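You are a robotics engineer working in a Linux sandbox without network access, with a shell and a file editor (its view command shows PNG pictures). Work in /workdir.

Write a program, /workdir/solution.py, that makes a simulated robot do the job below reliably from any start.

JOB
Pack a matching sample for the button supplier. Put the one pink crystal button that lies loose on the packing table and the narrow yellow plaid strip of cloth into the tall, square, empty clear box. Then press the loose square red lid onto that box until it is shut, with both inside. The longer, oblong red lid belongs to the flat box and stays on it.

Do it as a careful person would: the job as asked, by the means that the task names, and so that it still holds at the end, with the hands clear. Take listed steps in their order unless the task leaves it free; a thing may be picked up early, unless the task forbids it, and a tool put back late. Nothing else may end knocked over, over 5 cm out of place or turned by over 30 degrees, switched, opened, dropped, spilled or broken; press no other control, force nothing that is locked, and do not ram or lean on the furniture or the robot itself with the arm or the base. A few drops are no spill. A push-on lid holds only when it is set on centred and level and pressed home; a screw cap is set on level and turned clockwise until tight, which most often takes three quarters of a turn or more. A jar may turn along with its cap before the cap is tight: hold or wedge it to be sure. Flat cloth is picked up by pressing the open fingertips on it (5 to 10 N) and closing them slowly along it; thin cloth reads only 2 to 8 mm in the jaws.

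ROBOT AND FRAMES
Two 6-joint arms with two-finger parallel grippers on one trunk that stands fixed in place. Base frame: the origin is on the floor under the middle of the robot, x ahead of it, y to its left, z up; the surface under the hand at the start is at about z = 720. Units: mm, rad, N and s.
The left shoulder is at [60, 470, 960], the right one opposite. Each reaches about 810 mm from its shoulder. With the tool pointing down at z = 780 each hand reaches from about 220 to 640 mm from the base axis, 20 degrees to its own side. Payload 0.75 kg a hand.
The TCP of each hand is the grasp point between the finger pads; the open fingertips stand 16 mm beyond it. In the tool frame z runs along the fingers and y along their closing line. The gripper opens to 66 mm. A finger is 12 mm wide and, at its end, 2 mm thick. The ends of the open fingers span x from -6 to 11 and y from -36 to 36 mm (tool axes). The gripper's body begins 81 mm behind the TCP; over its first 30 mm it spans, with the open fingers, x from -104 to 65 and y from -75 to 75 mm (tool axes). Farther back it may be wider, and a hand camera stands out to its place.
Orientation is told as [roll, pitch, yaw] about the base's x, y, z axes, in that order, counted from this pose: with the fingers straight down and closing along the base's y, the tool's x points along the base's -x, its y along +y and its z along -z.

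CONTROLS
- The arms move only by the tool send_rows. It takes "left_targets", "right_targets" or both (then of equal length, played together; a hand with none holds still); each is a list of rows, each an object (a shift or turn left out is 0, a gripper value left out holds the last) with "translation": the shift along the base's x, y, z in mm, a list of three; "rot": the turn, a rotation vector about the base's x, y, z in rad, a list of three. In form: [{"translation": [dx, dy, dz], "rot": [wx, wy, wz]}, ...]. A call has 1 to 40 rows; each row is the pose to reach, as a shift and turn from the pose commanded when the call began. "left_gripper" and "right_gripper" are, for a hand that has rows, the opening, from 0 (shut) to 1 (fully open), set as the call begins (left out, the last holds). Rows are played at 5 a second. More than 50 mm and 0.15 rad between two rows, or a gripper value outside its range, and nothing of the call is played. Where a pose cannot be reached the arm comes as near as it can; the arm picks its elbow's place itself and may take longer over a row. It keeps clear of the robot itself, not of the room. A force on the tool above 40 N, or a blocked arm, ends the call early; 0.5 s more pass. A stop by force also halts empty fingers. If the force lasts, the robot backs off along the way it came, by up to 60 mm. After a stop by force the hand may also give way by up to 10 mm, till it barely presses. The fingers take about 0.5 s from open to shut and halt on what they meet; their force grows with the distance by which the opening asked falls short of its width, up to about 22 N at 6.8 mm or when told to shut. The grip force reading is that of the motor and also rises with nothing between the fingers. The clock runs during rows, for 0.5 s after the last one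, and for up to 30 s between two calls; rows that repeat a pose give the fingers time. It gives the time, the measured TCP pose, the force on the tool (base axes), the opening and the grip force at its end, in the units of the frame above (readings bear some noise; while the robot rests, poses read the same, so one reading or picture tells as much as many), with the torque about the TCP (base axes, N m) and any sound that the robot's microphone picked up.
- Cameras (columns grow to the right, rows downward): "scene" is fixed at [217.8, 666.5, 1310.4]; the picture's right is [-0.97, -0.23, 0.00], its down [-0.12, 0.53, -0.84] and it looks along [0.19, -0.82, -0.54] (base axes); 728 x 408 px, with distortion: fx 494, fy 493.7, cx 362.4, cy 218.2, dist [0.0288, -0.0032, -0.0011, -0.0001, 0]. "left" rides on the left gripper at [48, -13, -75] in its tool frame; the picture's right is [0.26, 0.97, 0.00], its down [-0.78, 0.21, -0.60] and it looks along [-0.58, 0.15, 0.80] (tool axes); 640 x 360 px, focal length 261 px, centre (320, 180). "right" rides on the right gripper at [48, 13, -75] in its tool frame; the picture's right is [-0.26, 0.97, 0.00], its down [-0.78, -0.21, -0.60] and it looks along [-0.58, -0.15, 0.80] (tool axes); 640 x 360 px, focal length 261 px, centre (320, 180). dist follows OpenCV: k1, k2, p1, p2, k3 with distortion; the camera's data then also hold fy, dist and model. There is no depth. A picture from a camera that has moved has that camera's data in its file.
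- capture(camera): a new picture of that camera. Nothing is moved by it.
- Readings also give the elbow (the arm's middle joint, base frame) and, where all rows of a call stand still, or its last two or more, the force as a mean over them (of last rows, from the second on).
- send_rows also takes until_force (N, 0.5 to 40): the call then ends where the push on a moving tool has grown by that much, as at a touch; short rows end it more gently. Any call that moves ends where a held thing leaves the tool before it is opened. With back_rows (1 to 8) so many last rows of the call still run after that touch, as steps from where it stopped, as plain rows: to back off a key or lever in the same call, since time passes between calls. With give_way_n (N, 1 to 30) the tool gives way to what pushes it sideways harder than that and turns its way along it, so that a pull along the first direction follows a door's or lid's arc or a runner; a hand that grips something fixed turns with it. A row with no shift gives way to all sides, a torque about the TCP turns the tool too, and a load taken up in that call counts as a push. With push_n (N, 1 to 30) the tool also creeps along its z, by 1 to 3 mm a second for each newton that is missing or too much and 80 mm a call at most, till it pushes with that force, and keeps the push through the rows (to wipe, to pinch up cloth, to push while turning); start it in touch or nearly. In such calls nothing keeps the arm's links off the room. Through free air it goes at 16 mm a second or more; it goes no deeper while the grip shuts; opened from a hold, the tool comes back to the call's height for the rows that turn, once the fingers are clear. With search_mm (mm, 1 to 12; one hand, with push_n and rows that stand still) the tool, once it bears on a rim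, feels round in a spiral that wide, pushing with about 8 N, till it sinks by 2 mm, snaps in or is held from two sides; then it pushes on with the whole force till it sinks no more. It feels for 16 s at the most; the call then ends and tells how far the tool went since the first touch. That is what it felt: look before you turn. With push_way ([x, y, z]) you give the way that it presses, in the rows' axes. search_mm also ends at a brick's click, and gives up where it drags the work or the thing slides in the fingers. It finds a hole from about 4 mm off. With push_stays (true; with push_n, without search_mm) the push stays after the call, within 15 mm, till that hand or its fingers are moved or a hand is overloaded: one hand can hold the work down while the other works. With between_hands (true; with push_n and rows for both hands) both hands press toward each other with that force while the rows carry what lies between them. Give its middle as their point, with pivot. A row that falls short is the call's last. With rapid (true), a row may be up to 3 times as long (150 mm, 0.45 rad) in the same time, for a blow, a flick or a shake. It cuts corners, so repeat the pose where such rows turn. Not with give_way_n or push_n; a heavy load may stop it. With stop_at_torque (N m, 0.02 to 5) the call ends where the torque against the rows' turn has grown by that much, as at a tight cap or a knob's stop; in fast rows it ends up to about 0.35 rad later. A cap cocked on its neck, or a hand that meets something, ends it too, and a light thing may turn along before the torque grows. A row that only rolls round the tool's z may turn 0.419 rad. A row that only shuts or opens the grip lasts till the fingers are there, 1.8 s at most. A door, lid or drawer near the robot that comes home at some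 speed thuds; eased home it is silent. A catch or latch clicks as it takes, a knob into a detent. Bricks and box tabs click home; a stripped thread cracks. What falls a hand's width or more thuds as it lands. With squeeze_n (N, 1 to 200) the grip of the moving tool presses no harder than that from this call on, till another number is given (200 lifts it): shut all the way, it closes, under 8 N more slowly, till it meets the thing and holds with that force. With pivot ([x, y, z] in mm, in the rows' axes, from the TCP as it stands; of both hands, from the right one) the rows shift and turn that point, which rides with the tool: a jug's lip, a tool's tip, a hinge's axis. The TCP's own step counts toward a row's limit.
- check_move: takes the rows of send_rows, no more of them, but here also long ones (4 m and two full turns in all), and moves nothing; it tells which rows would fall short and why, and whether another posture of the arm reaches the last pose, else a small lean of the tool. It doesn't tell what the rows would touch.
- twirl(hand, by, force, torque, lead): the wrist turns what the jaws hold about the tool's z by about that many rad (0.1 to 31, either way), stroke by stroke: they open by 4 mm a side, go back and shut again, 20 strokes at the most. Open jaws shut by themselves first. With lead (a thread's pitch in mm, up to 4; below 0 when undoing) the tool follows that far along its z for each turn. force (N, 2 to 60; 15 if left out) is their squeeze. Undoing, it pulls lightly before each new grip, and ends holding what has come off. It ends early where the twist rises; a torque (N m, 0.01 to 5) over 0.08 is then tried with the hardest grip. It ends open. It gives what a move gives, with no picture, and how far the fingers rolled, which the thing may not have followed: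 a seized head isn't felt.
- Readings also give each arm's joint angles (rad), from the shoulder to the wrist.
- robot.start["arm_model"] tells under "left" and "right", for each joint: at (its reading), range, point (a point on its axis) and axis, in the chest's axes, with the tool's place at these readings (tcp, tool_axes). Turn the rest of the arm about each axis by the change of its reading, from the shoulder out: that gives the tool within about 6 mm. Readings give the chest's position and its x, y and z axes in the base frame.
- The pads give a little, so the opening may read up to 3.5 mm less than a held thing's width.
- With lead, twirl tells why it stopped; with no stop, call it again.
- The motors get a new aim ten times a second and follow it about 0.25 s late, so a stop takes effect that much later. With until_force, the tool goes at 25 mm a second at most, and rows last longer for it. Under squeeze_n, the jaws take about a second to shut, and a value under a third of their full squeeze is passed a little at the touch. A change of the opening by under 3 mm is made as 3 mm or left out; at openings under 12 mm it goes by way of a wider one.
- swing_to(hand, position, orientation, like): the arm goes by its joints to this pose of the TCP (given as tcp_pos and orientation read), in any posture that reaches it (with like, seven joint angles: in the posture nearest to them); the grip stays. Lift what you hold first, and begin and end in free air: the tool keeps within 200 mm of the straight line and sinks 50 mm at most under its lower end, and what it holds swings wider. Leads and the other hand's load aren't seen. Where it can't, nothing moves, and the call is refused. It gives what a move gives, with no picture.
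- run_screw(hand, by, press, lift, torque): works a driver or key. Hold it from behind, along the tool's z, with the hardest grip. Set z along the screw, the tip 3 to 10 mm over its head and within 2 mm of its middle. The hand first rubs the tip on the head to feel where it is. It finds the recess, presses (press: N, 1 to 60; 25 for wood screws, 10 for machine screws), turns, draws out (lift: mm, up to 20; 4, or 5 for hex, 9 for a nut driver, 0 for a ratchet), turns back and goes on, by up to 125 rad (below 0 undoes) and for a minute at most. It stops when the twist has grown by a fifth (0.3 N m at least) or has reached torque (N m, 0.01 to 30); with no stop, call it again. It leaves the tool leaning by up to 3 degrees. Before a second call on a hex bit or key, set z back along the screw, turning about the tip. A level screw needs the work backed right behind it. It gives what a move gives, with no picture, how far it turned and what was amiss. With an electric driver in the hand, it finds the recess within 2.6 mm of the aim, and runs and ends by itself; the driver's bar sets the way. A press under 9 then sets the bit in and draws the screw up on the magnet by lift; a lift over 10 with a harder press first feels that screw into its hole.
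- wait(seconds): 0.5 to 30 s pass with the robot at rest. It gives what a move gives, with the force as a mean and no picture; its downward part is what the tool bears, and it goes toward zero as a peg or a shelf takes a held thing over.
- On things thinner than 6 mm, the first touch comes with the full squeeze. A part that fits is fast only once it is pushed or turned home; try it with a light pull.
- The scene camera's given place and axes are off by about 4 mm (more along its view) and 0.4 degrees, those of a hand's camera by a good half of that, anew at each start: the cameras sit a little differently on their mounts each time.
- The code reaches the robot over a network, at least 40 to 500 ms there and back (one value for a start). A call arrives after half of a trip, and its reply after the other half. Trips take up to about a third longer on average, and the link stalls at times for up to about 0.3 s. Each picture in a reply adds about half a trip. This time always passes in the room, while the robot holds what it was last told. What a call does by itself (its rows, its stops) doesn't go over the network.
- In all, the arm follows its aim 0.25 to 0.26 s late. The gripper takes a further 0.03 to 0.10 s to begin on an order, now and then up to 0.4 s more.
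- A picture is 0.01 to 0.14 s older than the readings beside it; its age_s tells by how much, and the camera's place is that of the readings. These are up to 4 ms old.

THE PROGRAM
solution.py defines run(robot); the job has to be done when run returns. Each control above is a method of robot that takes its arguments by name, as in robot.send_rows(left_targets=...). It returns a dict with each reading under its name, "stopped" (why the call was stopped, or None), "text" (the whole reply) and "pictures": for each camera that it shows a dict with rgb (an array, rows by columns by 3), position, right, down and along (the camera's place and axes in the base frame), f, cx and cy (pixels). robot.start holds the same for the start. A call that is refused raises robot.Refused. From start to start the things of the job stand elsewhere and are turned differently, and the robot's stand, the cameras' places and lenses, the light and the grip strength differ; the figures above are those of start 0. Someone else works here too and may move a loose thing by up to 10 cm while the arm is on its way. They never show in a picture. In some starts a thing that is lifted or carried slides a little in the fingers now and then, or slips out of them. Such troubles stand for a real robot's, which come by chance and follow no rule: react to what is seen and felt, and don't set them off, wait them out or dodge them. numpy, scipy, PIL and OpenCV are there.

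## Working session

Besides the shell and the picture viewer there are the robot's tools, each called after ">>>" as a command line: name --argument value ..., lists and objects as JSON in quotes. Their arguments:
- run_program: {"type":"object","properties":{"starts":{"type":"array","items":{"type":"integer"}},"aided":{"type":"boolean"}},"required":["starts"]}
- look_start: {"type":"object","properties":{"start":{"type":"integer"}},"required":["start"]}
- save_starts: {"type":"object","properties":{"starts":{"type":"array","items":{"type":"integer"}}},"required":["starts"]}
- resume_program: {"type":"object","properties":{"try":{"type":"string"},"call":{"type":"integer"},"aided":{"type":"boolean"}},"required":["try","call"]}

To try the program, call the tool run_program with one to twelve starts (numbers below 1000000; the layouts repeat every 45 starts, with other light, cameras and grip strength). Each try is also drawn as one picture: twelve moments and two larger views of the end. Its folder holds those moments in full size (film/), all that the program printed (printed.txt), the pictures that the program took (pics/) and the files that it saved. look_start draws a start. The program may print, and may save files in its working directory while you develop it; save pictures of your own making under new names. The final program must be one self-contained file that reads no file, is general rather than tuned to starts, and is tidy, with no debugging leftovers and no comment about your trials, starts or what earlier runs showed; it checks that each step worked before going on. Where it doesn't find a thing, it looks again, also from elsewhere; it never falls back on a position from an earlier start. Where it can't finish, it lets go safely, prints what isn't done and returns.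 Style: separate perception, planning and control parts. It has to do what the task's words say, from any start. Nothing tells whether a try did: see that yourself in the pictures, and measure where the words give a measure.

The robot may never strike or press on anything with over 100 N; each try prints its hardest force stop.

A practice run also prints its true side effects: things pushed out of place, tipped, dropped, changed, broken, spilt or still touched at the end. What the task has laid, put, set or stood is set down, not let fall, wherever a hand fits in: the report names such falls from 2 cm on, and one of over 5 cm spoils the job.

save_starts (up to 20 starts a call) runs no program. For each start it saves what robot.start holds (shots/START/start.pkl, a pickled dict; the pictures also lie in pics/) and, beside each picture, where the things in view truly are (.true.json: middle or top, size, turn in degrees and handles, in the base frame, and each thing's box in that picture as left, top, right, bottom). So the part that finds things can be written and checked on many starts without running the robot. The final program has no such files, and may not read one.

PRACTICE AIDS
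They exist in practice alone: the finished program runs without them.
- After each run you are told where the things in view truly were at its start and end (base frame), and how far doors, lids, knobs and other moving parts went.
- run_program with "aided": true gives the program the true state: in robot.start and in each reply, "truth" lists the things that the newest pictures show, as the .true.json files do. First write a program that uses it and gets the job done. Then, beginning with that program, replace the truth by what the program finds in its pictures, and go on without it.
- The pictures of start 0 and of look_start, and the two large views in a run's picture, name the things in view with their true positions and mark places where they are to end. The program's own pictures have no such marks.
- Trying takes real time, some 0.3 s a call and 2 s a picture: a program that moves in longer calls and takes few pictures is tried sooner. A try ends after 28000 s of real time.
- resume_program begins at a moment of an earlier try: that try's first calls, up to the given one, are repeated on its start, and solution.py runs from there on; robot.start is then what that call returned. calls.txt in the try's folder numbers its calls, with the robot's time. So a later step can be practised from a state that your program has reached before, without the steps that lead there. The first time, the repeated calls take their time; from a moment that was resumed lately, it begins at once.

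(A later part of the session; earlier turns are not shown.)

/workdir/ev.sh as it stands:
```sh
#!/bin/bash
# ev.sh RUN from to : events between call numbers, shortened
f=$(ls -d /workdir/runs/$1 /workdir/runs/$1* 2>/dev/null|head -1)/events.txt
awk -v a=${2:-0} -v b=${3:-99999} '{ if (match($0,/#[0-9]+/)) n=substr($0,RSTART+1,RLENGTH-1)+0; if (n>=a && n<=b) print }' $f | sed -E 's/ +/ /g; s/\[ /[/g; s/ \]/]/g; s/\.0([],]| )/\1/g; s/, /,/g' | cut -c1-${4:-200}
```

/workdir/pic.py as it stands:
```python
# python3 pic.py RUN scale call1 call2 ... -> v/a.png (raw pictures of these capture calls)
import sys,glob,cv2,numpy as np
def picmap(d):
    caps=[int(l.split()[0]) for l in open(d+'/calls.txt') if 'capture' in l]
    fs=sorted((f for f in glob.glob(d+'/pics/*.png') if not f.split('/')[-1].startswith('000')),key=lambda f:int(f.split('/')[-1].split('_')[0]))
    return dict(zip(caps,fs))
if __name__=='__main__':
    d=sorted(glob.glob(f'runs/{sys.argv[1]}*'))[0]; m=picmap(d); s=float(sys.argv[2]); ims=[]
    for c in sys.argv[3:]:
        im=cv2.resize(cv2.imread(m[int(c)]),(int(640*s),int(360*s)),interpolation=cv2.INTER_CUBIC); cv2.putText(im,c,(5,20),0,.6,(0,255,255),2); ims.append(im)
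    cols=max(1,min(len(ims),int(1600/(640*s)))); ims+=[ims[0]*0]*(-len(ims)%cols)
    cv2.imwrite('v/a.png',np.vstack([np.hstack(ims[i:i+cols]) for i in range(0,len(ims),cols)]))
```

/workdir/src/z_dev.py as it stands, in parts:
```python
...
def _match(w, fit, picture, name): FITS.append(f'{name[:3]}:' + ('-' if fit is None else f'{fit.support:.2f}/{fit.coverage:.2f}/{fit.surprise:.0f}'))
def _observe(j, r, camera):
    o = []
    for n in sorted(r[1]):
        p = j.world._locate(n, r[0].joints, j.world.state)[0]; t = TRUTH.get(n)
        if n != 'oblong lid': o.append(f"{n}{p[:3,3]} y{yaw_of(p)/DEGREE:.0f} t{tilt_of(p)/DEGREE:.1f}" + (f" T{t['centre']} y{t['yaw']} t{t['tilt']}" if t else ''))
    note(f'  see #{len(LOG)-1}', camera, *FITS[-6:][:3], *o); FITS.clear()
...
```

```bash
cd /workdir && cp -r src src_ctx4 && sed -i 's/^def _observe(j, r, camera):/def _observe(j, r, camera, **k):/' src/z_dev.py && cat sm.sh && ls -d */ && ls runs 2>/dev/null | tail -8; ./sm.sh 030_start10 1 200 210
```

```text
#!/bin/bash
# sm.sh RUN from to : short events (no plain moves)
./ev.sh $1 ${2:-0} ${3:-9999} 400 | grep -v "^ mv" | sed -E 's/box\[[^]]*\] y[-0-9]+ t[0-9.]+ T\[[^]]*\] y[-0-9]+ t0 ?//; s/ obl:[-0-9./]+//; s/ t=[0-9.]+//' | cut -c1-${4:-170}
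pics/
runs/
set/
set2/
shots/
src/
src_ctx3/
src_ctx4/
start0/
v/
029_start3
029_start4
029_start5
029_start8
030_start10
030_start3
030_start4
030_start9
 find lid scene True lid:0.90/0.71/10 lid:0.93/0.73/3 lid:0.94/0.74/8 lid:0.82/0.64/27 lid:0.90/0.71/10 lid:0.95/0.76/0 [393.4 -77.8 787.8]
 find oblong lid scene True obl:1.00/1.00/0 [432.8 -67.5 779.4]
 find box scene True box:0.98/0.98/0 box:0.98/0.98/0 [368.2 75. 720.]
 sight button scene [337.6 356.5 722.6] [339,354,723]
 sight strip scene [418.5 296.3 721.] [426,297,721]
== calibrate #3 right lid
 see #5 right lid:0.97/0.97/3 box:1.00/0.56/0 lid[391.4 -79. 789.5] y-0 t6.1 T[397,-80,791] y-90 t7
 see #7 right lid:1.00/1.00/3 box:1.00/0.21/1 lid[393.5 -78.8 790.] y-0 t6.2 T[397,-80,791] y-90 t7
 see #9 right lid:0.98/0.98/2 box:0.91/0.44/0 lid[393.9 -79.1 790.4] y-0 t5.9 T[397,-80,791] y-90 t7
 see #11 right lid:0.99/0.99/0 box:0.95/0.78/0 lid[394.3 -78.7 790.4] y-0 t6.1 T[397,-80,791] y-90 t7
 see #13 right lid:1.00/1.00/1 box:1.00/0.65/0 lid[394.4 -78.3 790.8] y-0 t6 T[397,-80,791] y-90 t7
== calibrate #13 left lid
 see #16 left lid:0.91/0.91/1 box:0.90/0.46/1 lid[393.5 -77.5 790.8] y-0 t6.1 T[397,-80,791] y-90 t7
 see #18 left lid:0.90/0.90/0 box:0.97/0.32/0 lid[393.3 -77.3 790.8] y-0 t6.1 T[397,-80,791] y-90 t7
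 see #20 left lid:1.00/0.94/2 box:- lid[393.7 -77.5 790.9] y-0 t6.2 T[397,-80,791] y-90 t7
 see #22 left lid:0.92/0.92/0 box:0.89/0.32/0 lid[393.5 -77.3 790.8] y-0 t6.3 T[397,-80,791] y-90 t7
 see #24 left lid:0.95/0.95/0 box:0.93/0.54/1 lid[393. -77.3 790.7] y-0 t6.3 T[397,-80,791] y-90 t7
== calibrate #24 left box
 see #26 left lid:1.00/0.43/1 box:0.95/0.95/1 lid[392.2 -77.7 790.7] y-0 t6.2 T[397,-80,791] y-90 t7
 see #28 left lid:1.00/0.78/1 box:0.85/0.82/1 lid[392.6 -77.9 790.7] y-0 t6.3 T[397,-80,791] y-90 t7
 see #30 left lid:1.00/0.47/0 box:1.00/1.00/1 lid[392.3 -77.9 790.7] y-0 t6.4 T[397,-80,791] y-90 t7
 see #32 left lid:0.84/0.19/0 box:0.95/0.95/0 
 see #34 left lid:0.95/0.21/0 box:0.76/0.76/0 
 see #36 left lid:- box:-
 sight button left [330.8 357.7 722.6] [339,354,723]
 see #38 left lid:- box:0.78/0.23/1
 sight strip left [412.9 299. 721.] [426,297,721]
== close_box #38
 see #41 right lid:1.00/1.00/1 box:0.85/0.44/0 lid[391.7 -77.6 790.7] y-0 t6.4 T[397,-80,791] y-90 t7
== pick_lid #41
== position_box #41 right
== slide_box #41
 see #44 left lid:1.00/0.47/0 box:0.97/0.97/0 lid[391.7 -77.7 790.7] y0 t6.4 T[397,-80,791] y-90 t7
 see #46 left lid:- box:-
 see #48 left lid:0.98/0.49/0 box:- lid[391.7 -77.7 790.7] y0 t6.4 T[397,-80,791] y-90 t7
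 find box left True box:1.00/0.90/0 box:1.00/0.90/0 [411.7 143.2 720.]
== slide_box #48
 see #50 left lid:- box:0.99/0.98/0 
 see #52 left lid:- box:1.00/0.33/0 
 grip l 0 -> 6.9
 grip l 28 -> 27.7
 see #62 left lid:0.87/0.87/1 box:0.90/0.81/0 lid[391.5 -78.5 790.7] y0 t6.3 T[397,-80,791] y-90 t7
 see #65 right lid:1.00/1.00/0 box:0.86/0.58/0 lid[391.3 -78.5 790.8] y0 t6.4 T[397,-80,791] y-90 t7
 see #67 left lid:0.75/0.75/1 box:0.91/0.74/1 lid[391.4 -78.4 790.7] y0 t6.4 T[397,-80,791] y-90 t7
 see #69 right lid:1.00/0.23/0 box:-
 grip r 0 -> 10.9
DROP [367.2 -105.1 917.9] 49.841536271364404
 !! thud None
 grip r 30 -> 30.0
PRINT Trying again: dropped on purpose.
== recover #85
 grip r 26 -> 25.9
== close_box #86
 see #89 right box:0.93/0.25/0 box:0.93/0.25/0
 find lid right True lid:0.87/0.77/15 lid:0.93/0.74/1 lid:- lid:1.00/0.89/1 lid:0.87/0.80/6 lid:1.00/0.90/8 [345. -124.3 765.9]
== confirm_lid #89 right
 see #91 right lid:1.00/0.99/2 box:0.98/0.53/1 lid[345.2 -124.6 765.6] y37 t35.1 T[350,-127,765] y-51 t35
 see #93 right lid:1.00/1.00/0 box:0.98/0.98/0 lid[344.9 -124.6 765.6] y37 t34.9 T[350,-127,765] y-51 t35
== pick_lid #93
== position_box #93 right
 see #95 left lid:0.60/0.60/1 box:0.96/0.75/1 lid[345.2 -125.1 764.3] y37 t34.7 T[350,-127,765] y-51 t35
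 see #98 right lid:1.00/0.41/1 box:- lid[344.9 -125.2 764.4] y37 t34.7 T[350,-127,765] y-51 t35
 grip r 0 -> 0.0
PRINT Trying again: the lid is not in the fingers.
== recover #107
 grip r 26 -> 26.0
 grip r 26 -> 26.0
== close_box #111
 see #114 right box:0.89/0.44/0 
 find lid right True lid:1.00/0.97/8 lid:0.99/0.99/3 lid:1.00/1.00/3 lid:- lid:0.87/0.72/9 lid:1.00/1.00/0 [355.4 -125.3 769.8]
== confirm_lid #114 right
 see #116 right lid:1.00/0.99/0 box:0.98/0.46/0 lid[355.4 -125. 768.7] y-57 t35.9 T[361,-128,768] y-57 t36
 see #118 right lid:1.00/1.00/0 box:0.95/0.77/0 lid[355.7 -125. 768.8] y-57 t35.9 T[361,-128,768] y-57 t36
== pick_lid #118
== position_box #118 right
 see #120 left lid:0.58/0.58/0 box:0.92/0.74/0 lid[356.2 -125.3 768.2] y-57 t35.4 T[361,-128,768] y-57 t36
 see #123 right lid:1.00/0.56/2 box:0.89/0.30/0 lid[355.9 -125.3 768.4] y-57 t35.4 T[361,-128,768] y-57 t36
 grip r 0 -> 10.6
== set_lid_on #133
 see #135 left lid:0.58/0.39/0 box:0.92/0.80/1 
 see #137 right lid:0.89/0.31/1 box:-
 see #138 left lid:0.70/0.63/4 box:0.92/0.59/0 lid[277.6 34.4 851.5] y98 t8.7 T[285,28,855] y98 t11
 see #140 right lid:0.88/0.31/2 box:-
 see #141 left lid:0.68/0.64/1 box:0.96/0.63/0 lid[276.8 27.8 852.5] y99 t10.6 T[285,18,854] y98 t14
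 grip r 22 -> 21.7
 see #147 left lid:0.99/0.77/3 box:0.93/0.41/1 lid[308.1 42.8 814.7] y97 t4.5 T[314,41,816] y97 t5
 see #150 right lid:1.00/1.00/1 box:- lid[308.2 42.9 814.7] y97 t4.5 T[314,41,816] y97 t5
PRINT Trying again: the lid does not sit on the box.
== recover #150
== close_box #150
 see #152 right lid:0.99/0.99/0 box:- lid[308.2 43. 814.6] y97 t4.5 T[314,41,816] y97 t5
== pick_lid #152
== position_box #152 right
== recover #152
== restore_box #153
 see #155 left lid:0.87/0.87/1 box:- lid[308.9 43.3 815.2] y97 t4.5 T[314,41,816] y97 t5
 find box left False 
 see #157 left lid:0.93/0.93/0 box:0.85/0.17/0 lid[309.1 43.2 815.2] y97 t4.5 T[314,41,816] y97 t5
 find box left False 
 see #160 right lid:1.00/1.00/0 box:- lid[309.1 43.3 815.2] y97 t4.6 T[314,41,816] y97 t5
 find box right False box:0.36/0.33/1 box:0.32/0.32/0 box:0.44/0.39/0 
 see #164 left lid:1.00/0.51/1 box:- lid[309. 43.2 815.2] y97 t4.6 T[314,41,816] y97 t5
 find box left False 
 see #167 right lid:0.83/0.53/0 box:0.75/0.20/0 lid[309. 43.4 815.1] y97 t4.6 T[314,41,816] y97 t5
 find box right False 
 see #170 left lid:0.94/0.46/1 box:0.84/0.15/0 lid[308.9 43.4 815.1] y97 t4.6 T[314,41,816] y97 t5
 find box left False 
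 see #172 left lid:0.85/0.85/1 box:0.86/0.18/0 lid[308.9 43.2 815.1] y97 t4.5 T[314,41,816] y97 t5
 find box left False box:0.45/0.38/1 
 see #175 right lid:0.78/0.59/1 box:0.68/0.19/1 lid[309. 43.4 815.2] y97 t4.5 T[314,41,816] y97 t5
 find box right False box:0.30/0.29/0 box:0.34/0.33/1 box:0.29/0.23/0 box:0.33/0.28/0 box:0.29/0.26/1 
 see #178 left lid:0.76/0.22/7 box:0.90/0.17/0 lid[309. 43.4 815.2] y97 t4.5 T[314,41,816] y97 t5
 find box left False box:0.28/0.24/3 box:0.32/0.29/9 
 see #180 left lid:- box:-
 find box left False 
 see #183 right lid:0.94/0.09/1 box:-
 find box right False 
 see #186 left lid:- box:-
 find box left False 
PRINT Not done: the lid is not shut; the box could not be brought into reach; the box was not found.
cpu 24.775396934
```

```bash
cd /workdir && ./ev.sh 030_start10 40 66 260 | cut -c1-260; ./ev.sh 030_start10 130 153 260 | cut -c1-260; cat runs/030_start10/printed.txt | head -20; ls runs/030_start10
```

```text
 mv #40 r [342.3 -116.9 984.7] miss [-2.8 0.7 -5.3] op 65.9 F [-11.5,-16.2,-6.8] str 517 
 see #41 right lid:1.00/1.00/1 obl:1.00/1.00/0 box:0.85/0.44/0 box[366.4 75.4 720.] y9 t0 T[372,72,766] y99 t0 lid[391.7 -77.6 790.7] y-0 t6.4 T[397,-80,791] y-90 t7
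== pick_lid #41 t=61.1
== position_box #41 t=61.1 right
== slide_box #41 t=61.1
 mv #42 r [290. -400. 1000.] miss [3.6 -2. 5.3] op 65.9 F [12.8,4.2,3] str 355 
 mv #43 l [318.4 115.4 959.7] miss [-0. -0.1 -1.2] op 65.9 F [-9.2,14.1,-4.3] str 494 
 see #44 left lid:1.00/0.47/0 obl:1.00/1.00/0 box:0.97/0.97/0 box[366.4 75.2 720.] y9 t0 T[372,72,766] y99 t0 lid[391.7 -77.7 790.7] y0 t6.4 T[397,-80,791] y-90 t7
 mv #45 l [357.8 129.5 845.] miss [-2.6 2.3 -1.6] op 33 F [0.7,-2.1,6] str 466 
 see #46 left lid:- obl:- box:-
 mv #47 l [318.4 115.3 959.7] miss [0.8 -1.7 -0.4] op 65.9 F [2,-2.3,-8.6] str 494 
 see #48 left lid:0.98/0.49/0 obl:1.00/1.00/0 box:- lid[391.7 -77.7 790.7] y0 t6.4 T[397,-80,791] y-90 t7
 find box left True box:1.00/0.90/0 box:1.00/0.90/0 [411.7 143.2 720.]
== slide_box #48 t=71.9
 mv #49 l [357.9 175. 959.6] miss [1.1 0. 0.5] op 65.9 F [12.5,-13.8,1.4] str 476 
 see #50 left lid:- obl:1.00/0.72/0 box:0.99/0.98/0 box[411.3 143.1 720.] y8 t0 T[418,140,766] y97 t0
 mv #51 l [403.8 197.6 845.] miss [-2.6 -0. 2.5] op 33 F [0.9,-0.5,6] str 454 
 see #52 left lid:- obl:- box:1.00/0.33/0 box[411.2 143.1 720.] y8 t0 T[418,140,766] y97 t0
 mv #53 l [403.8 197.6 828.] miss [-0.9 0.6 -1.4] op 33 F [-1.9,0,5.1] str 450 
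 mv #54 l [403.8 197.6 809.] miss [0.3 0.1 0.5] op 33 F [1.4,-1.6,5.8] str 447 
 mv #55 l [403.8 197.6 800.] miss [0.5 -0.1 -0.2] op 33 F [2.2,-1.2,6] str 446 
 grip l 0 -> 6.9
 mv #57 l [277.7 89.5 802.] miss [1. -0.6 1.9] op 6.6 F [-5.9,14.6,3.6] str 444 touch
 mv #58 l [277.7 89.5 797.1] miss [1.5 -1.4 3.7] op 6.7 F [0,2.2,9.7] str 444 touch
 grip l 28 -> 27.7
 mv #60 l [278.6 88.8 842.7] miss [-0.5 -0.4 -0.8] op 27.7 F [1.3,-1.3,-10.2] str 453 
 mv #61 l [246.9 81.6 959.6] miss [1.4 -1. 0.2] op 65.7 F [3,-4.4,-5.4] str 487 
 see #62 left lid:0.87/0.87/1 obl:1.00/1.00/2 box:0.90/0.81/0 box[286.6 34.7 720.] y8 t0 T[293,33,766] y97 t0 lid[391.5 -78.5 790.7] y0 t6.3 T[397,-80,791] y-90 t7
 mv #63 l [290. 400. 1000.] miss [0.6 1.3 3.4] op 65.7 F [8.2,-3.7,-0.3] str 355 
 mv #64 r [341.9 -117.7 984.7] miss [-3.6 -0. -4.4] op 65.9 F [-11.6,-16,-7.5] str 516 
 see #65 right lid:1.00/1.00/0 obl:1.00/1.00/0 box:0.86/0.58/0 box[286.7 34.7 720.] y8 t0 T[293,33,766] y97 t0 lid[391.3 -78.5 790.8] y0 t6.4 T[397,-80,791] y-90 t7
 mv #66 l [230.1 275. 944.5] miss [-3. 2.9 -2.8] op 65.7 F [12.5,-1.1,1.5] str 224 
 mv #130 r [325.8 -82.8 786.5] miss [-0.9 0.1 1.7] op 32.9 F [-8.8,-11.8,8.2] str 406 touch
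 grip r 0 -> 10.6
 mv #132 r [318.2 -90.8 803.3] miss [-0.4 -1.7 -2.8] op 10.6 F [9.1,12.7,-8.2] str 396 
 mv #133 r [317.8 -92.5 901.4] miss [2.4 -0.8 -0.7] op 10.6 F [-1.1,0.5,-10] str 420 
== set_lid_on #133 t=203.9
 mv #134 l [231.2 275.1 943.8] miss [-0.9 -0.1 0.5] op 65.7 F [13.2,-2.8,0.7] str 224 
 see #135 left lid:0.58/0.39/0 obl:0.85/0.72/2 box:0.92/0.80/1 box[287.1 35.1 720.] y8 t0 T[293,33,766] y97 t0
 mv #136 r [286.3 -30.1 851.] miss [-2.3 3.9 3.7] op 10.6 F [1.1,3.4,4.2] str 429 
 see #137 right lid:0.89/0.31/1 obl:- box:-
 see #138 left lid:0.70/0.63/4 obl:0.87/0.70/0 box:0.92/0.59/0 box[287.1 35.1 720.] y8 t0 T[293,33,766] y97 t0 lid[277.6 34.4 851.5] y98 t8.7 T[285,28,855] y98 t11
 mv #139 r [285.9 -35.5 850.2] miss [-0.7 0.1 0.4] op 10.6 F [4.8,17.6,-5.4] str 416 
 see #140 right lid:0.88/0.31/2 obl:- box:-
 see #141 left lid:0.68/0.64/1 obl:0.81/0.66/0 box:0.96/0.63/0 box[287.1 35.1 720.] y8 t0 T[293,33,766] y97 t0 lid[276.8 27.8 852.5] y99 t10.6 T[285,18,854] y98 t14
 mv #142 r [287. -37.8 835.4] miss [-1.5 -0.7 1.4] op 10.6 F [0.5,3.7,6.4] str 412 
 mv #143 r [287. -37.8 825.4] miss [-0.9 -1. -1.] op 10.6 F [-0.3,-2.8,6.3] str 410 
 mv #144 r [306.6 -11.9 818.] miss [6.4 -0.9 1.7] op 10.6 F [-6.9,-16.6,2.9] str 478 touch
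 grip r 22 -> 21.7
 mv #146 r [298.3 -16.3 861.3] miss [7. -0.4 -1.2] op 21.7 F [5.8,14.6,-5.6] str 477 
 see #147 left lid:0.99/0.77/3 obl:0.98/0.77/1 box:0.93/0.41/1 box[306.2 44.4 720.] y8 t0 T[313,41,766] y97 t0 lid[308.1 42.8 814.7] y97 t4.5 T[314,41,816] y97 t5
 mv #148 l [290. 400. 1000.] miss [3.2 -6.2 1.1] op 65.7 F [-10.2,4,-5.7] str 355 
 mv #149 r [259.2 -31. 998.3] miss [6.4 1.7 -0.7] op 65.7 F [-0.4,0.7,-9.2] str 523 
 see #150 right lid:1.00/1.00/1 obl:0.78/0.78/0 box:- lid[308.2 42.9 814.7] y97 t4.5 T[314,41,816] y97 t5
PRINT Trying again: the lid does not sit on the box.
== recover #150 t=235.8
== close_box #150 t=235.8
 mv #151 r [259.3 -30.9 998.2] miss [-1. -0.8 0.6] op 65.7 F [-7.8,-17.8,-6.7] str 523 
 see #152 right lid:0.99/0.99/0 obl:0.83/0.76/1 box:- lid[308.2 43. 814.6] y97 t4.5 T[314,41,816] y97 t5
== pick_lid #152 t=236.9
== position_box #152 t=236.9 right
== recover #152 t=236.9
 mv #153 r [290. -400. 1000.] miss [0.3 -1.1 2.6] op 65.7 F [11.2,4.8,2.5] str 355 
== restore_box #153 t=239.9
Trying again: dropped on purpose.
Trying again: the lid is not in the fingers.
Trying again: the lid does not sit on the box.
Not done: the lid is not shut; the box could not be brought into reach; the box was not found.
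calls.txt
events.txt
film
film.png
log.pkl
pics
printed.txt
solution.py
```

```bash
cd /workdir && cat rp.py | head -60; python3 rp.py 030_start10 138 140 141 147
```

```text
# python3 rp.py RUN call1 call2 ... : replays the run with the solution it was run with (sol.py), draws fits at the given capture calls, and pickles world snapshots
import sys,pickle,os,glob,copy
run_dir=os.path.abspath(sorted(glob.glob(f'runs/{sys.argv[1]}*'))[0]); want=[int(x) for x in sys.argv[2:] if x.isdigit()]
src=[x for x in sys.argv[2:] if x.endswith('.py')]
log=pickle.load(open(run_dir+'/log.pkl','rb'))
exec(open(src[0] if src else run_dir+'/solution.py').read()); exec(open('dbg.py').read())
from pic import picmap
PM=picmap(run_dir)
def fat(rep,i):
    rep=dict(rep); rep['pictures']={k:{**v,'rgb':cv2.imread(PM[i] if i else f'{run_dir}/pics/000_{k}.png')[...,::-1].copy()} for k,v in rep.get('pictures',{}).items()}; return rep
class Done(BaseException): pass
class Fake:
    replay=True
    class Refused(Exception): pass
    def __init__(s): s.i=0; s.start=fat(log[0][2],0)
    def nxt(s,kind):
        s.i+=1
        if s.i>max(want)+1 or s.i>=len(log): raise Done()
        if log[s.i][0]!=kind: print('DIVERGED at',s.i); raise Done()
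        s.last=fat(log[s.i][2],s.i); return s.last
    def send_rows(s,**k): return s.nxt('send')
    def capture(s,**k): return s.nxt('cap')
F=Fake(); ims=[]; _b=World.begin
def begin(w,p):
    _b(w,p)
    if F.i in want:
        rgb=F.last['pictures'][p.camera]['rgb']; im=drawfit(p,rgb,w,[n for n in SHAPES if n!='oblong lid'],zoom=2,half=None)
        im=cv2.resize(im,(1280,720)); cv2.putText(im,str(F.i),(5,30),0,1,(0,255,255),2); ims.append(im)
World.begin=begin
os.makedirs('/tmp/rp',exist_ok=True); os.chdir('/tmp/rp')
try: run(F)
except Done: pass
os.chdir('/workdir')
if ims: tile([cv2.resize(i,(800,450),interpolation=cv2.INTER_AREA) for i in ims] if len(ims)>1 else ims,'v/rp.png',2 if len(ims)>1 else 1)
Trying again: dropped on purpose.
Trying again: the lid is not in the fingers.
```

View /workdir/v/rp.png

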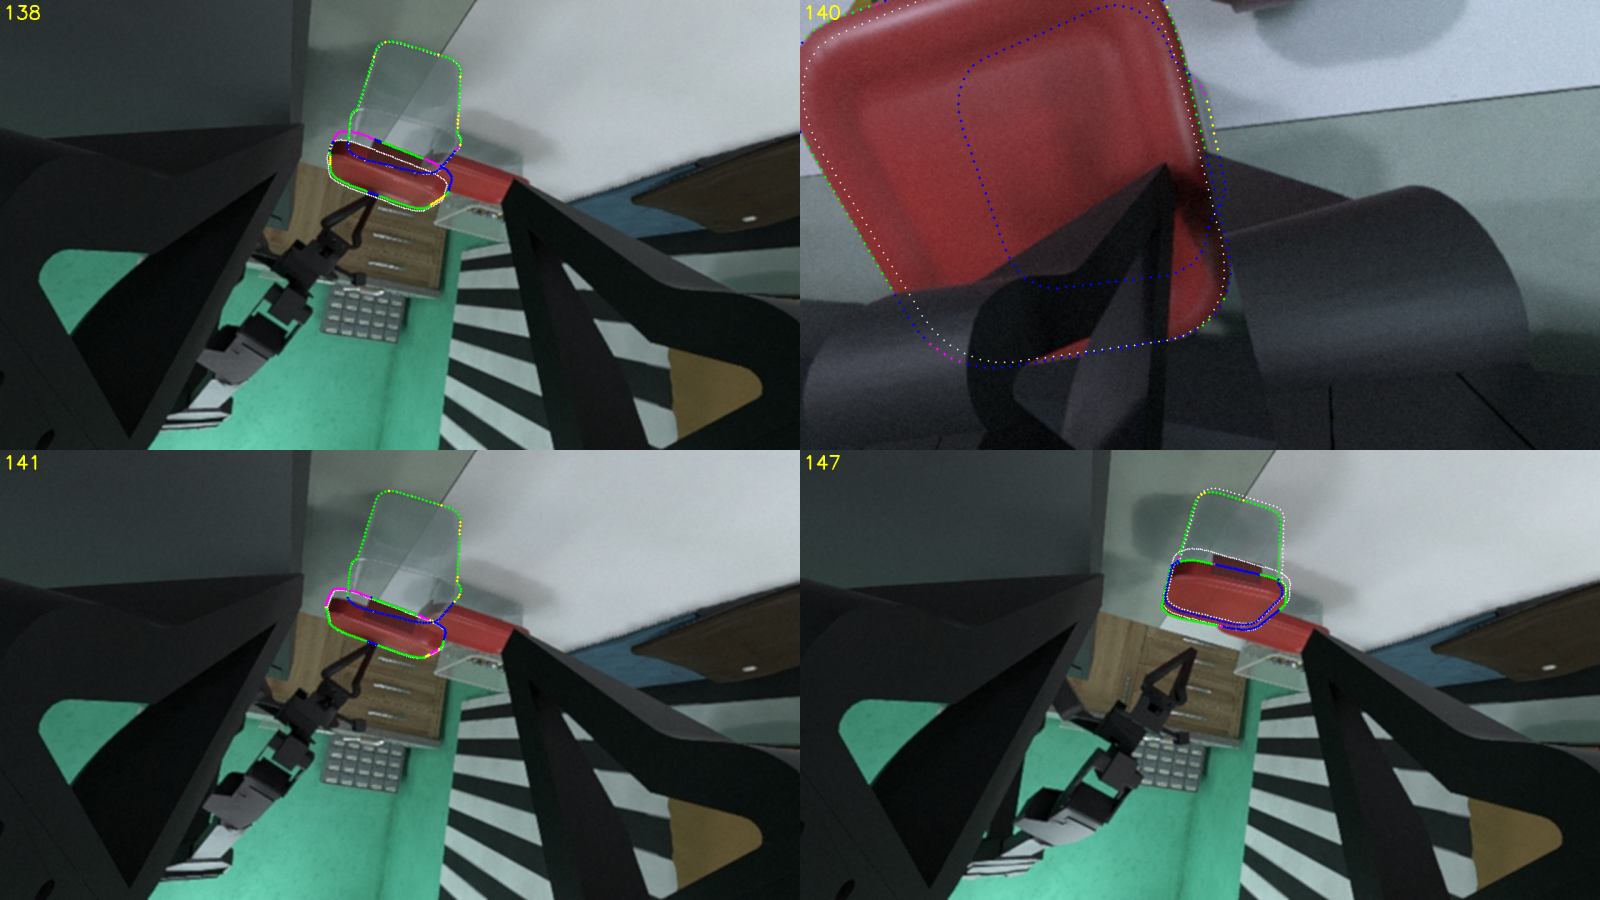

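```bash
cd /workdir && ./ev.sh 030_start10 96 112 200 | cut -c1-200 | grep -v see; for s in 3 4 9; do echo ---- $s; ./sm.sh 030_start$s 60 400 150 | sed -n '/DROP/,$p' | grep -v "confirm_lid\|position_box\|close_box" | head -70; done
```

```text
 mv #96 r [369.7 -182.1 855.] miss [-5. -3.5 -0.6] op 32.9 F [1.8,2.5,7] str 381 
 mv #97 r [369.7 -182.1 812.7] miss [-0.4 0.3 -0.4] op 32.9 F [2.1,2.9,5.9] str 372 
 mv #99 r [373.6 -176. 788.9] miss [-1.6 0.1 -0.9] op 32.9 F [-10.4,-8.3,5.3] str 375 
 mv #100 r [376.2 -172.1 773.7] miss [-1. 0.5 -0.1] op 32.9 F [-10,-8.7,5.8] str 379 
 mv #105 r [378.4 -169.1 763.4] miss [0.8 0.7 1.5] op 32.8 F [-8.9,-8.3,8.4] str 382 touch
 mv #106 r [379.2 -168.2 761.8] miss [0.8 0.5 2.3] op 32.8 F [-9.3,-9.5,9.2] str 383 touch
 grip r 0 -> 0.0
PRINT Trying again: the lid is not in the fingers.
== recover #107 t=162.5
 grip r 26 -> 26.0
 grip r 26 -> 26.0
 mv #110 r [374.7 -176.7 801.] miss [2.1 -0.3 -1.6] op 26 F [10.3,10.2,-9] str 374 
 mv #111 r [376.7 -177. 855.] miss [1.3 -2.3 -0.9] op 26 F [-0.3,-0.2,-11] str 387 
== close_box #111 t=168.0
 mv #112 l [290. 400. 1000.] miss [2.4 -8.1 1.] op 65.7 F [-9.3,4.4,-6.1] str 355 
---- 3
---- 4
DROP [282. -125.8 861.7] 7.052539092484249
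 grip r 30 -> 30.1
PRINT Trying again: dropped on purpose.
== recover #81
 grip r 26 -> 26.2
 see #85 right box:0.99/0.81/0 
 find lid right True lid:0.79/0.58/2 lid:1.00/0.99/1 lid:- lid:- lid:0.79/0.55/2 lid:1.00/0.99/1 [305.6 -110.4 779.7]
 see #87 right lid:1.00/0.99/1 box:0.98/0.53/0 lid[305.9 -110.5 779.4] y-149 t62.3 T[311,-112,779] y122 t62
 see #89 right lid:1.00/1.00/0 box:0.98/0.78/0 lid[305.8 -110.5 779.3] y-149 t62.3 T[311,-112,779] y122 t62
== pick_lid #89
 see #91 left lid:0.71/0.54/1 box:0.83/0.45/1 lid[306. -110.9 779.1] y-149 t62.1 T[311,-112,779] y122 t62
 see #94 right lid:0.98/0.41/1 box:0.90/0.37/0 lid[306. -110.9 779.1] y-149 t62.1 T[311,-112,779] y122 t62
 grip r 0 -> 10.9
 !! None stopped in row 12 (right hand): the held thing left the tool; the commanded pose is now the measured one
PRINT Trying again: the right hand was stopped: stopped in row 12 (right hand): the held thing left the tool; the commanded pose is now the measured o
== recover #106
 grip r 26 -> 25.9
 see #110 right box:0.97/0.96/1 
 find lid right False lid:- lid:- lid:0.78/0.46/12 lid:- lid:0.79/0.44/2 lid:0.65/0.36/6 
 see #112 right box:1.00/0.98/0 
 find lid right True lid:- lid:- lid:0.97/0.79/4 lid:- lid:0.59/0.43/2 lid:0.97/0.79/4 [230.6 -164.6 743.4]
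 see #114 right lid:0.77/0.60/2 box:0.96/0.41/0 lid[230.8 -163.4 741.4] y-103 t8.1 T[237,-162,728] y168 t180
 see #116 right lid:0.70/0.44/1 box:0.79/0.40/0 lid[230.3 -163.3 739.8] y-103 t7.3 T[237,-162,728] y168 t180
== pick_lid #116
 see #118 left lid:0.36/0.13/3 box:0.80/0.57/0 
 see #121 right lid:0.94/0.42/1 box:- lid[230.6 -163.6 739.4] y-103 t7.1 T[237,-162,728] y168 t180
 grip r 0 -> 0.0
PRINT Trying again: the lid is not in the fingers.
== recover #131
 grip r 26 -> 25.9
 grip r 25.9 -> 25.9
 see #138 right box:0.99/0.99/0 
 find lid right True lid:- lid:0.85/0.57/5 lid:- lid:0.42/0.22/1 lid:0.74/0.42/1 lid:0.86/0.58/5 [230. -163.5 732.7]
 see #140 right lid:0.73/0.53/1 box:0.89/0.38/0 lid[230.8 -163.4 732.3] y167 t1.4 T[237,-162,728] y168 t180
 see #142 right lid:1.00/0.46/0 box:0.70/0.35/0 lid[230.9 -163.6 731.5] y167 t0.5 T[237,-162,728] y168 t180
== pick_lid #142
 see #144 left lid:0.70/0.33/2 box:0.74/0.52/0 lid[230.5 -162.6 731.2] y167 t0.7 T[237,-162,728] y168 t180
 see #147 right lid:0.76/0.16/1 box:0.93/0.47/1 
 grip r 0 -> 2.6
PRINT Trying again: the lid is not in the fingers.
== recover #159
 grip r 26 -> 25.6
 grip r 25.6 -> 25.6
 see #166 right box:0.97/0.97/1 
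 find lid right True lid:0.87/0.66/21 lid:- lid:0.88/0.66/7 lid:- lid:0.67/0.41/0 lid:0.88/0.66/7 [248.9 -161.6 731.7]
 see #168 right lid:0.76/0.67/0 box:0.95/0.33/0 lid[248.7 -161.6 731.5] y81 t0.9 T[255,-161,728] y171 t180
 see #170 right lid:1.00/0.54/0 box:0.64/0.37/1 lid[250. -162.1 732.7] y81 t0.5 T[255,-161,728] y171 t180
== pick_lid #170
 see #172 left lid:0.68/0.34/0 box:0.73/0.50/0 lid[250.5 -162.2 731.9] y81 t1 T[255,-161,728] y171 t180
 see #175 right lid:0.97/0.45/1 box:- lid[250.3 -162.1 731.8] y81 t0.9 T[255,-161,728] y171 t180
 grip r 0 -> 1.9
== turn_lid_over #187
 !! thud stopped in row 29 (right hand): the held thing left the tool; the commanded pose is now the measured one
PRINT Trying again: the right hand was stopped: stopped in row 29 (right hand): the held thing left the tool; the commanded pose is now the measured o
== recover #189
 grip r 26 -> 25.9
 see #192 right box:1.00/0.17/0 box:1.00/0.17/0
 find lid right True lid:0.93/0.68/10 lid:- lid:0.43/0.20/3 lid:0.93/0.67/15 lid:0.80/0.69/2 lid:0.91/0.77/1 [342.8 -57.9 816.8]
 see #194 right lid:0.81/0.81/0 box:0.97/0.36/0 lid[342.8 -57.7 816.8] y-78 t17.2 T[345,-56,815] y102 t162
 see #196 right lid:0.99/0.98/1 box:0.98/0.47/0 lid[342.7 -57.2 816.8] y-78 t17 T[345,-56,815] y102 t162
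== pick_lid #196
 see #198 left lid:0.96/0.91/2 box:0.70/0.48/1 lid[343.3 -57.7 817.] y-78 t17.8 T[345,-56,815] y102 t162
 see #200 right lid:1.00/0.27/0 box:-
 grip r 0 -> 1.9
== turn_lid_over #212
Traceback (most recent call last):
 File "solution.py",line 1845,in run
 try: _run(Spy(robot))
 ~~~~^^^^^^^^^^^^
 File "solution.py",line 1784,in run
---- 9
DROP [406.7 -114. 922.3] 54.012709731070636
 grip r 30 -> 29.9
PRINT Trying again: dropped on purpose.
== recover #82
 grip r 26 -> 25.9
 see #86 right box:0.99/0.66/0 
 find lid right False lid:- lid:- lid:- lid:- lid:- lid:- 
 see #88 right box:0.99/0.99/0 
 find lid right True lid:- lid:- lid:- lid:- lid:- lid:0.99/0.99/16 [310.6 -154.2 766.3]
 see #90 right lid:0.97/0.97/6 box:0.14/0.07/0 lid[312.9 -153.7 766.9] y80 t31.2 T[308,-152,763] y-101 t31
 see #92 right lid:1.00/0.94/5 box:0.58/0.58/1 lid[313.5 -152.7 766.3] y80 t30.9 T[308,-152,763] y-101 t31
== pick_lid #92
 see #94 left lid:0.56/0.56/2 box:0.82/0.47/0 
 see #96 right lid:1.00/0.59/4 box:- lid[313.6 -153.3 766.] y80 t30.6 T[308,-152,763] y-101 t31
 grip r 0 -> 11.1
PRINT Trying again: the right hand cannot reach where it should go.
== recover #107
== set_lid_on #109
 see #111 left lid:0.97/0.67/2 box:0.90/0.74/3 lid[294.1 -157.2 822.4] y80 t31.4 T[284,-153,822] y-101 t31
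 see #113 right lid:- box:0.94/0.15/6
 see #114 left lid:0.95/0.71/4 box:0.84/0.59/0 lid[345.5 0.9 851.6] y-36 t11.2 T[336,5,853] y142 t11
 see #116 right lid:- box:0.93/0.13/3
 see #117 left lid:0.94/0.71/0 box:0.82/0.56/1 lid[328.2 2.9 852.9] y-36 t11.2 T[319,7,855] y142 t11
 grip r 22 -> 21.8
 !! snap None
 see #123 left lid:0.85/0.82/2 box:0.95/0.45/2 lid[325.4 41.9 811.4] y-38 t0.4 T[317,43,813] y141 t0
 see #126 right lid:0.96/0.96/6 box:0.70/0.13/0 lid[325.7 41.3 811.6] y-38 t0.1 T[317,43,813] y141 t0
== press_lid #126
== restore_box #129
 see #132 left lid:1.00/1.00/1 box:- lid[325.5 42. 813.] y-38 t1.3 T[317,43,813] y141 t0
PRINT Done: the box is packed and shut.
cpu 10.825819367
```

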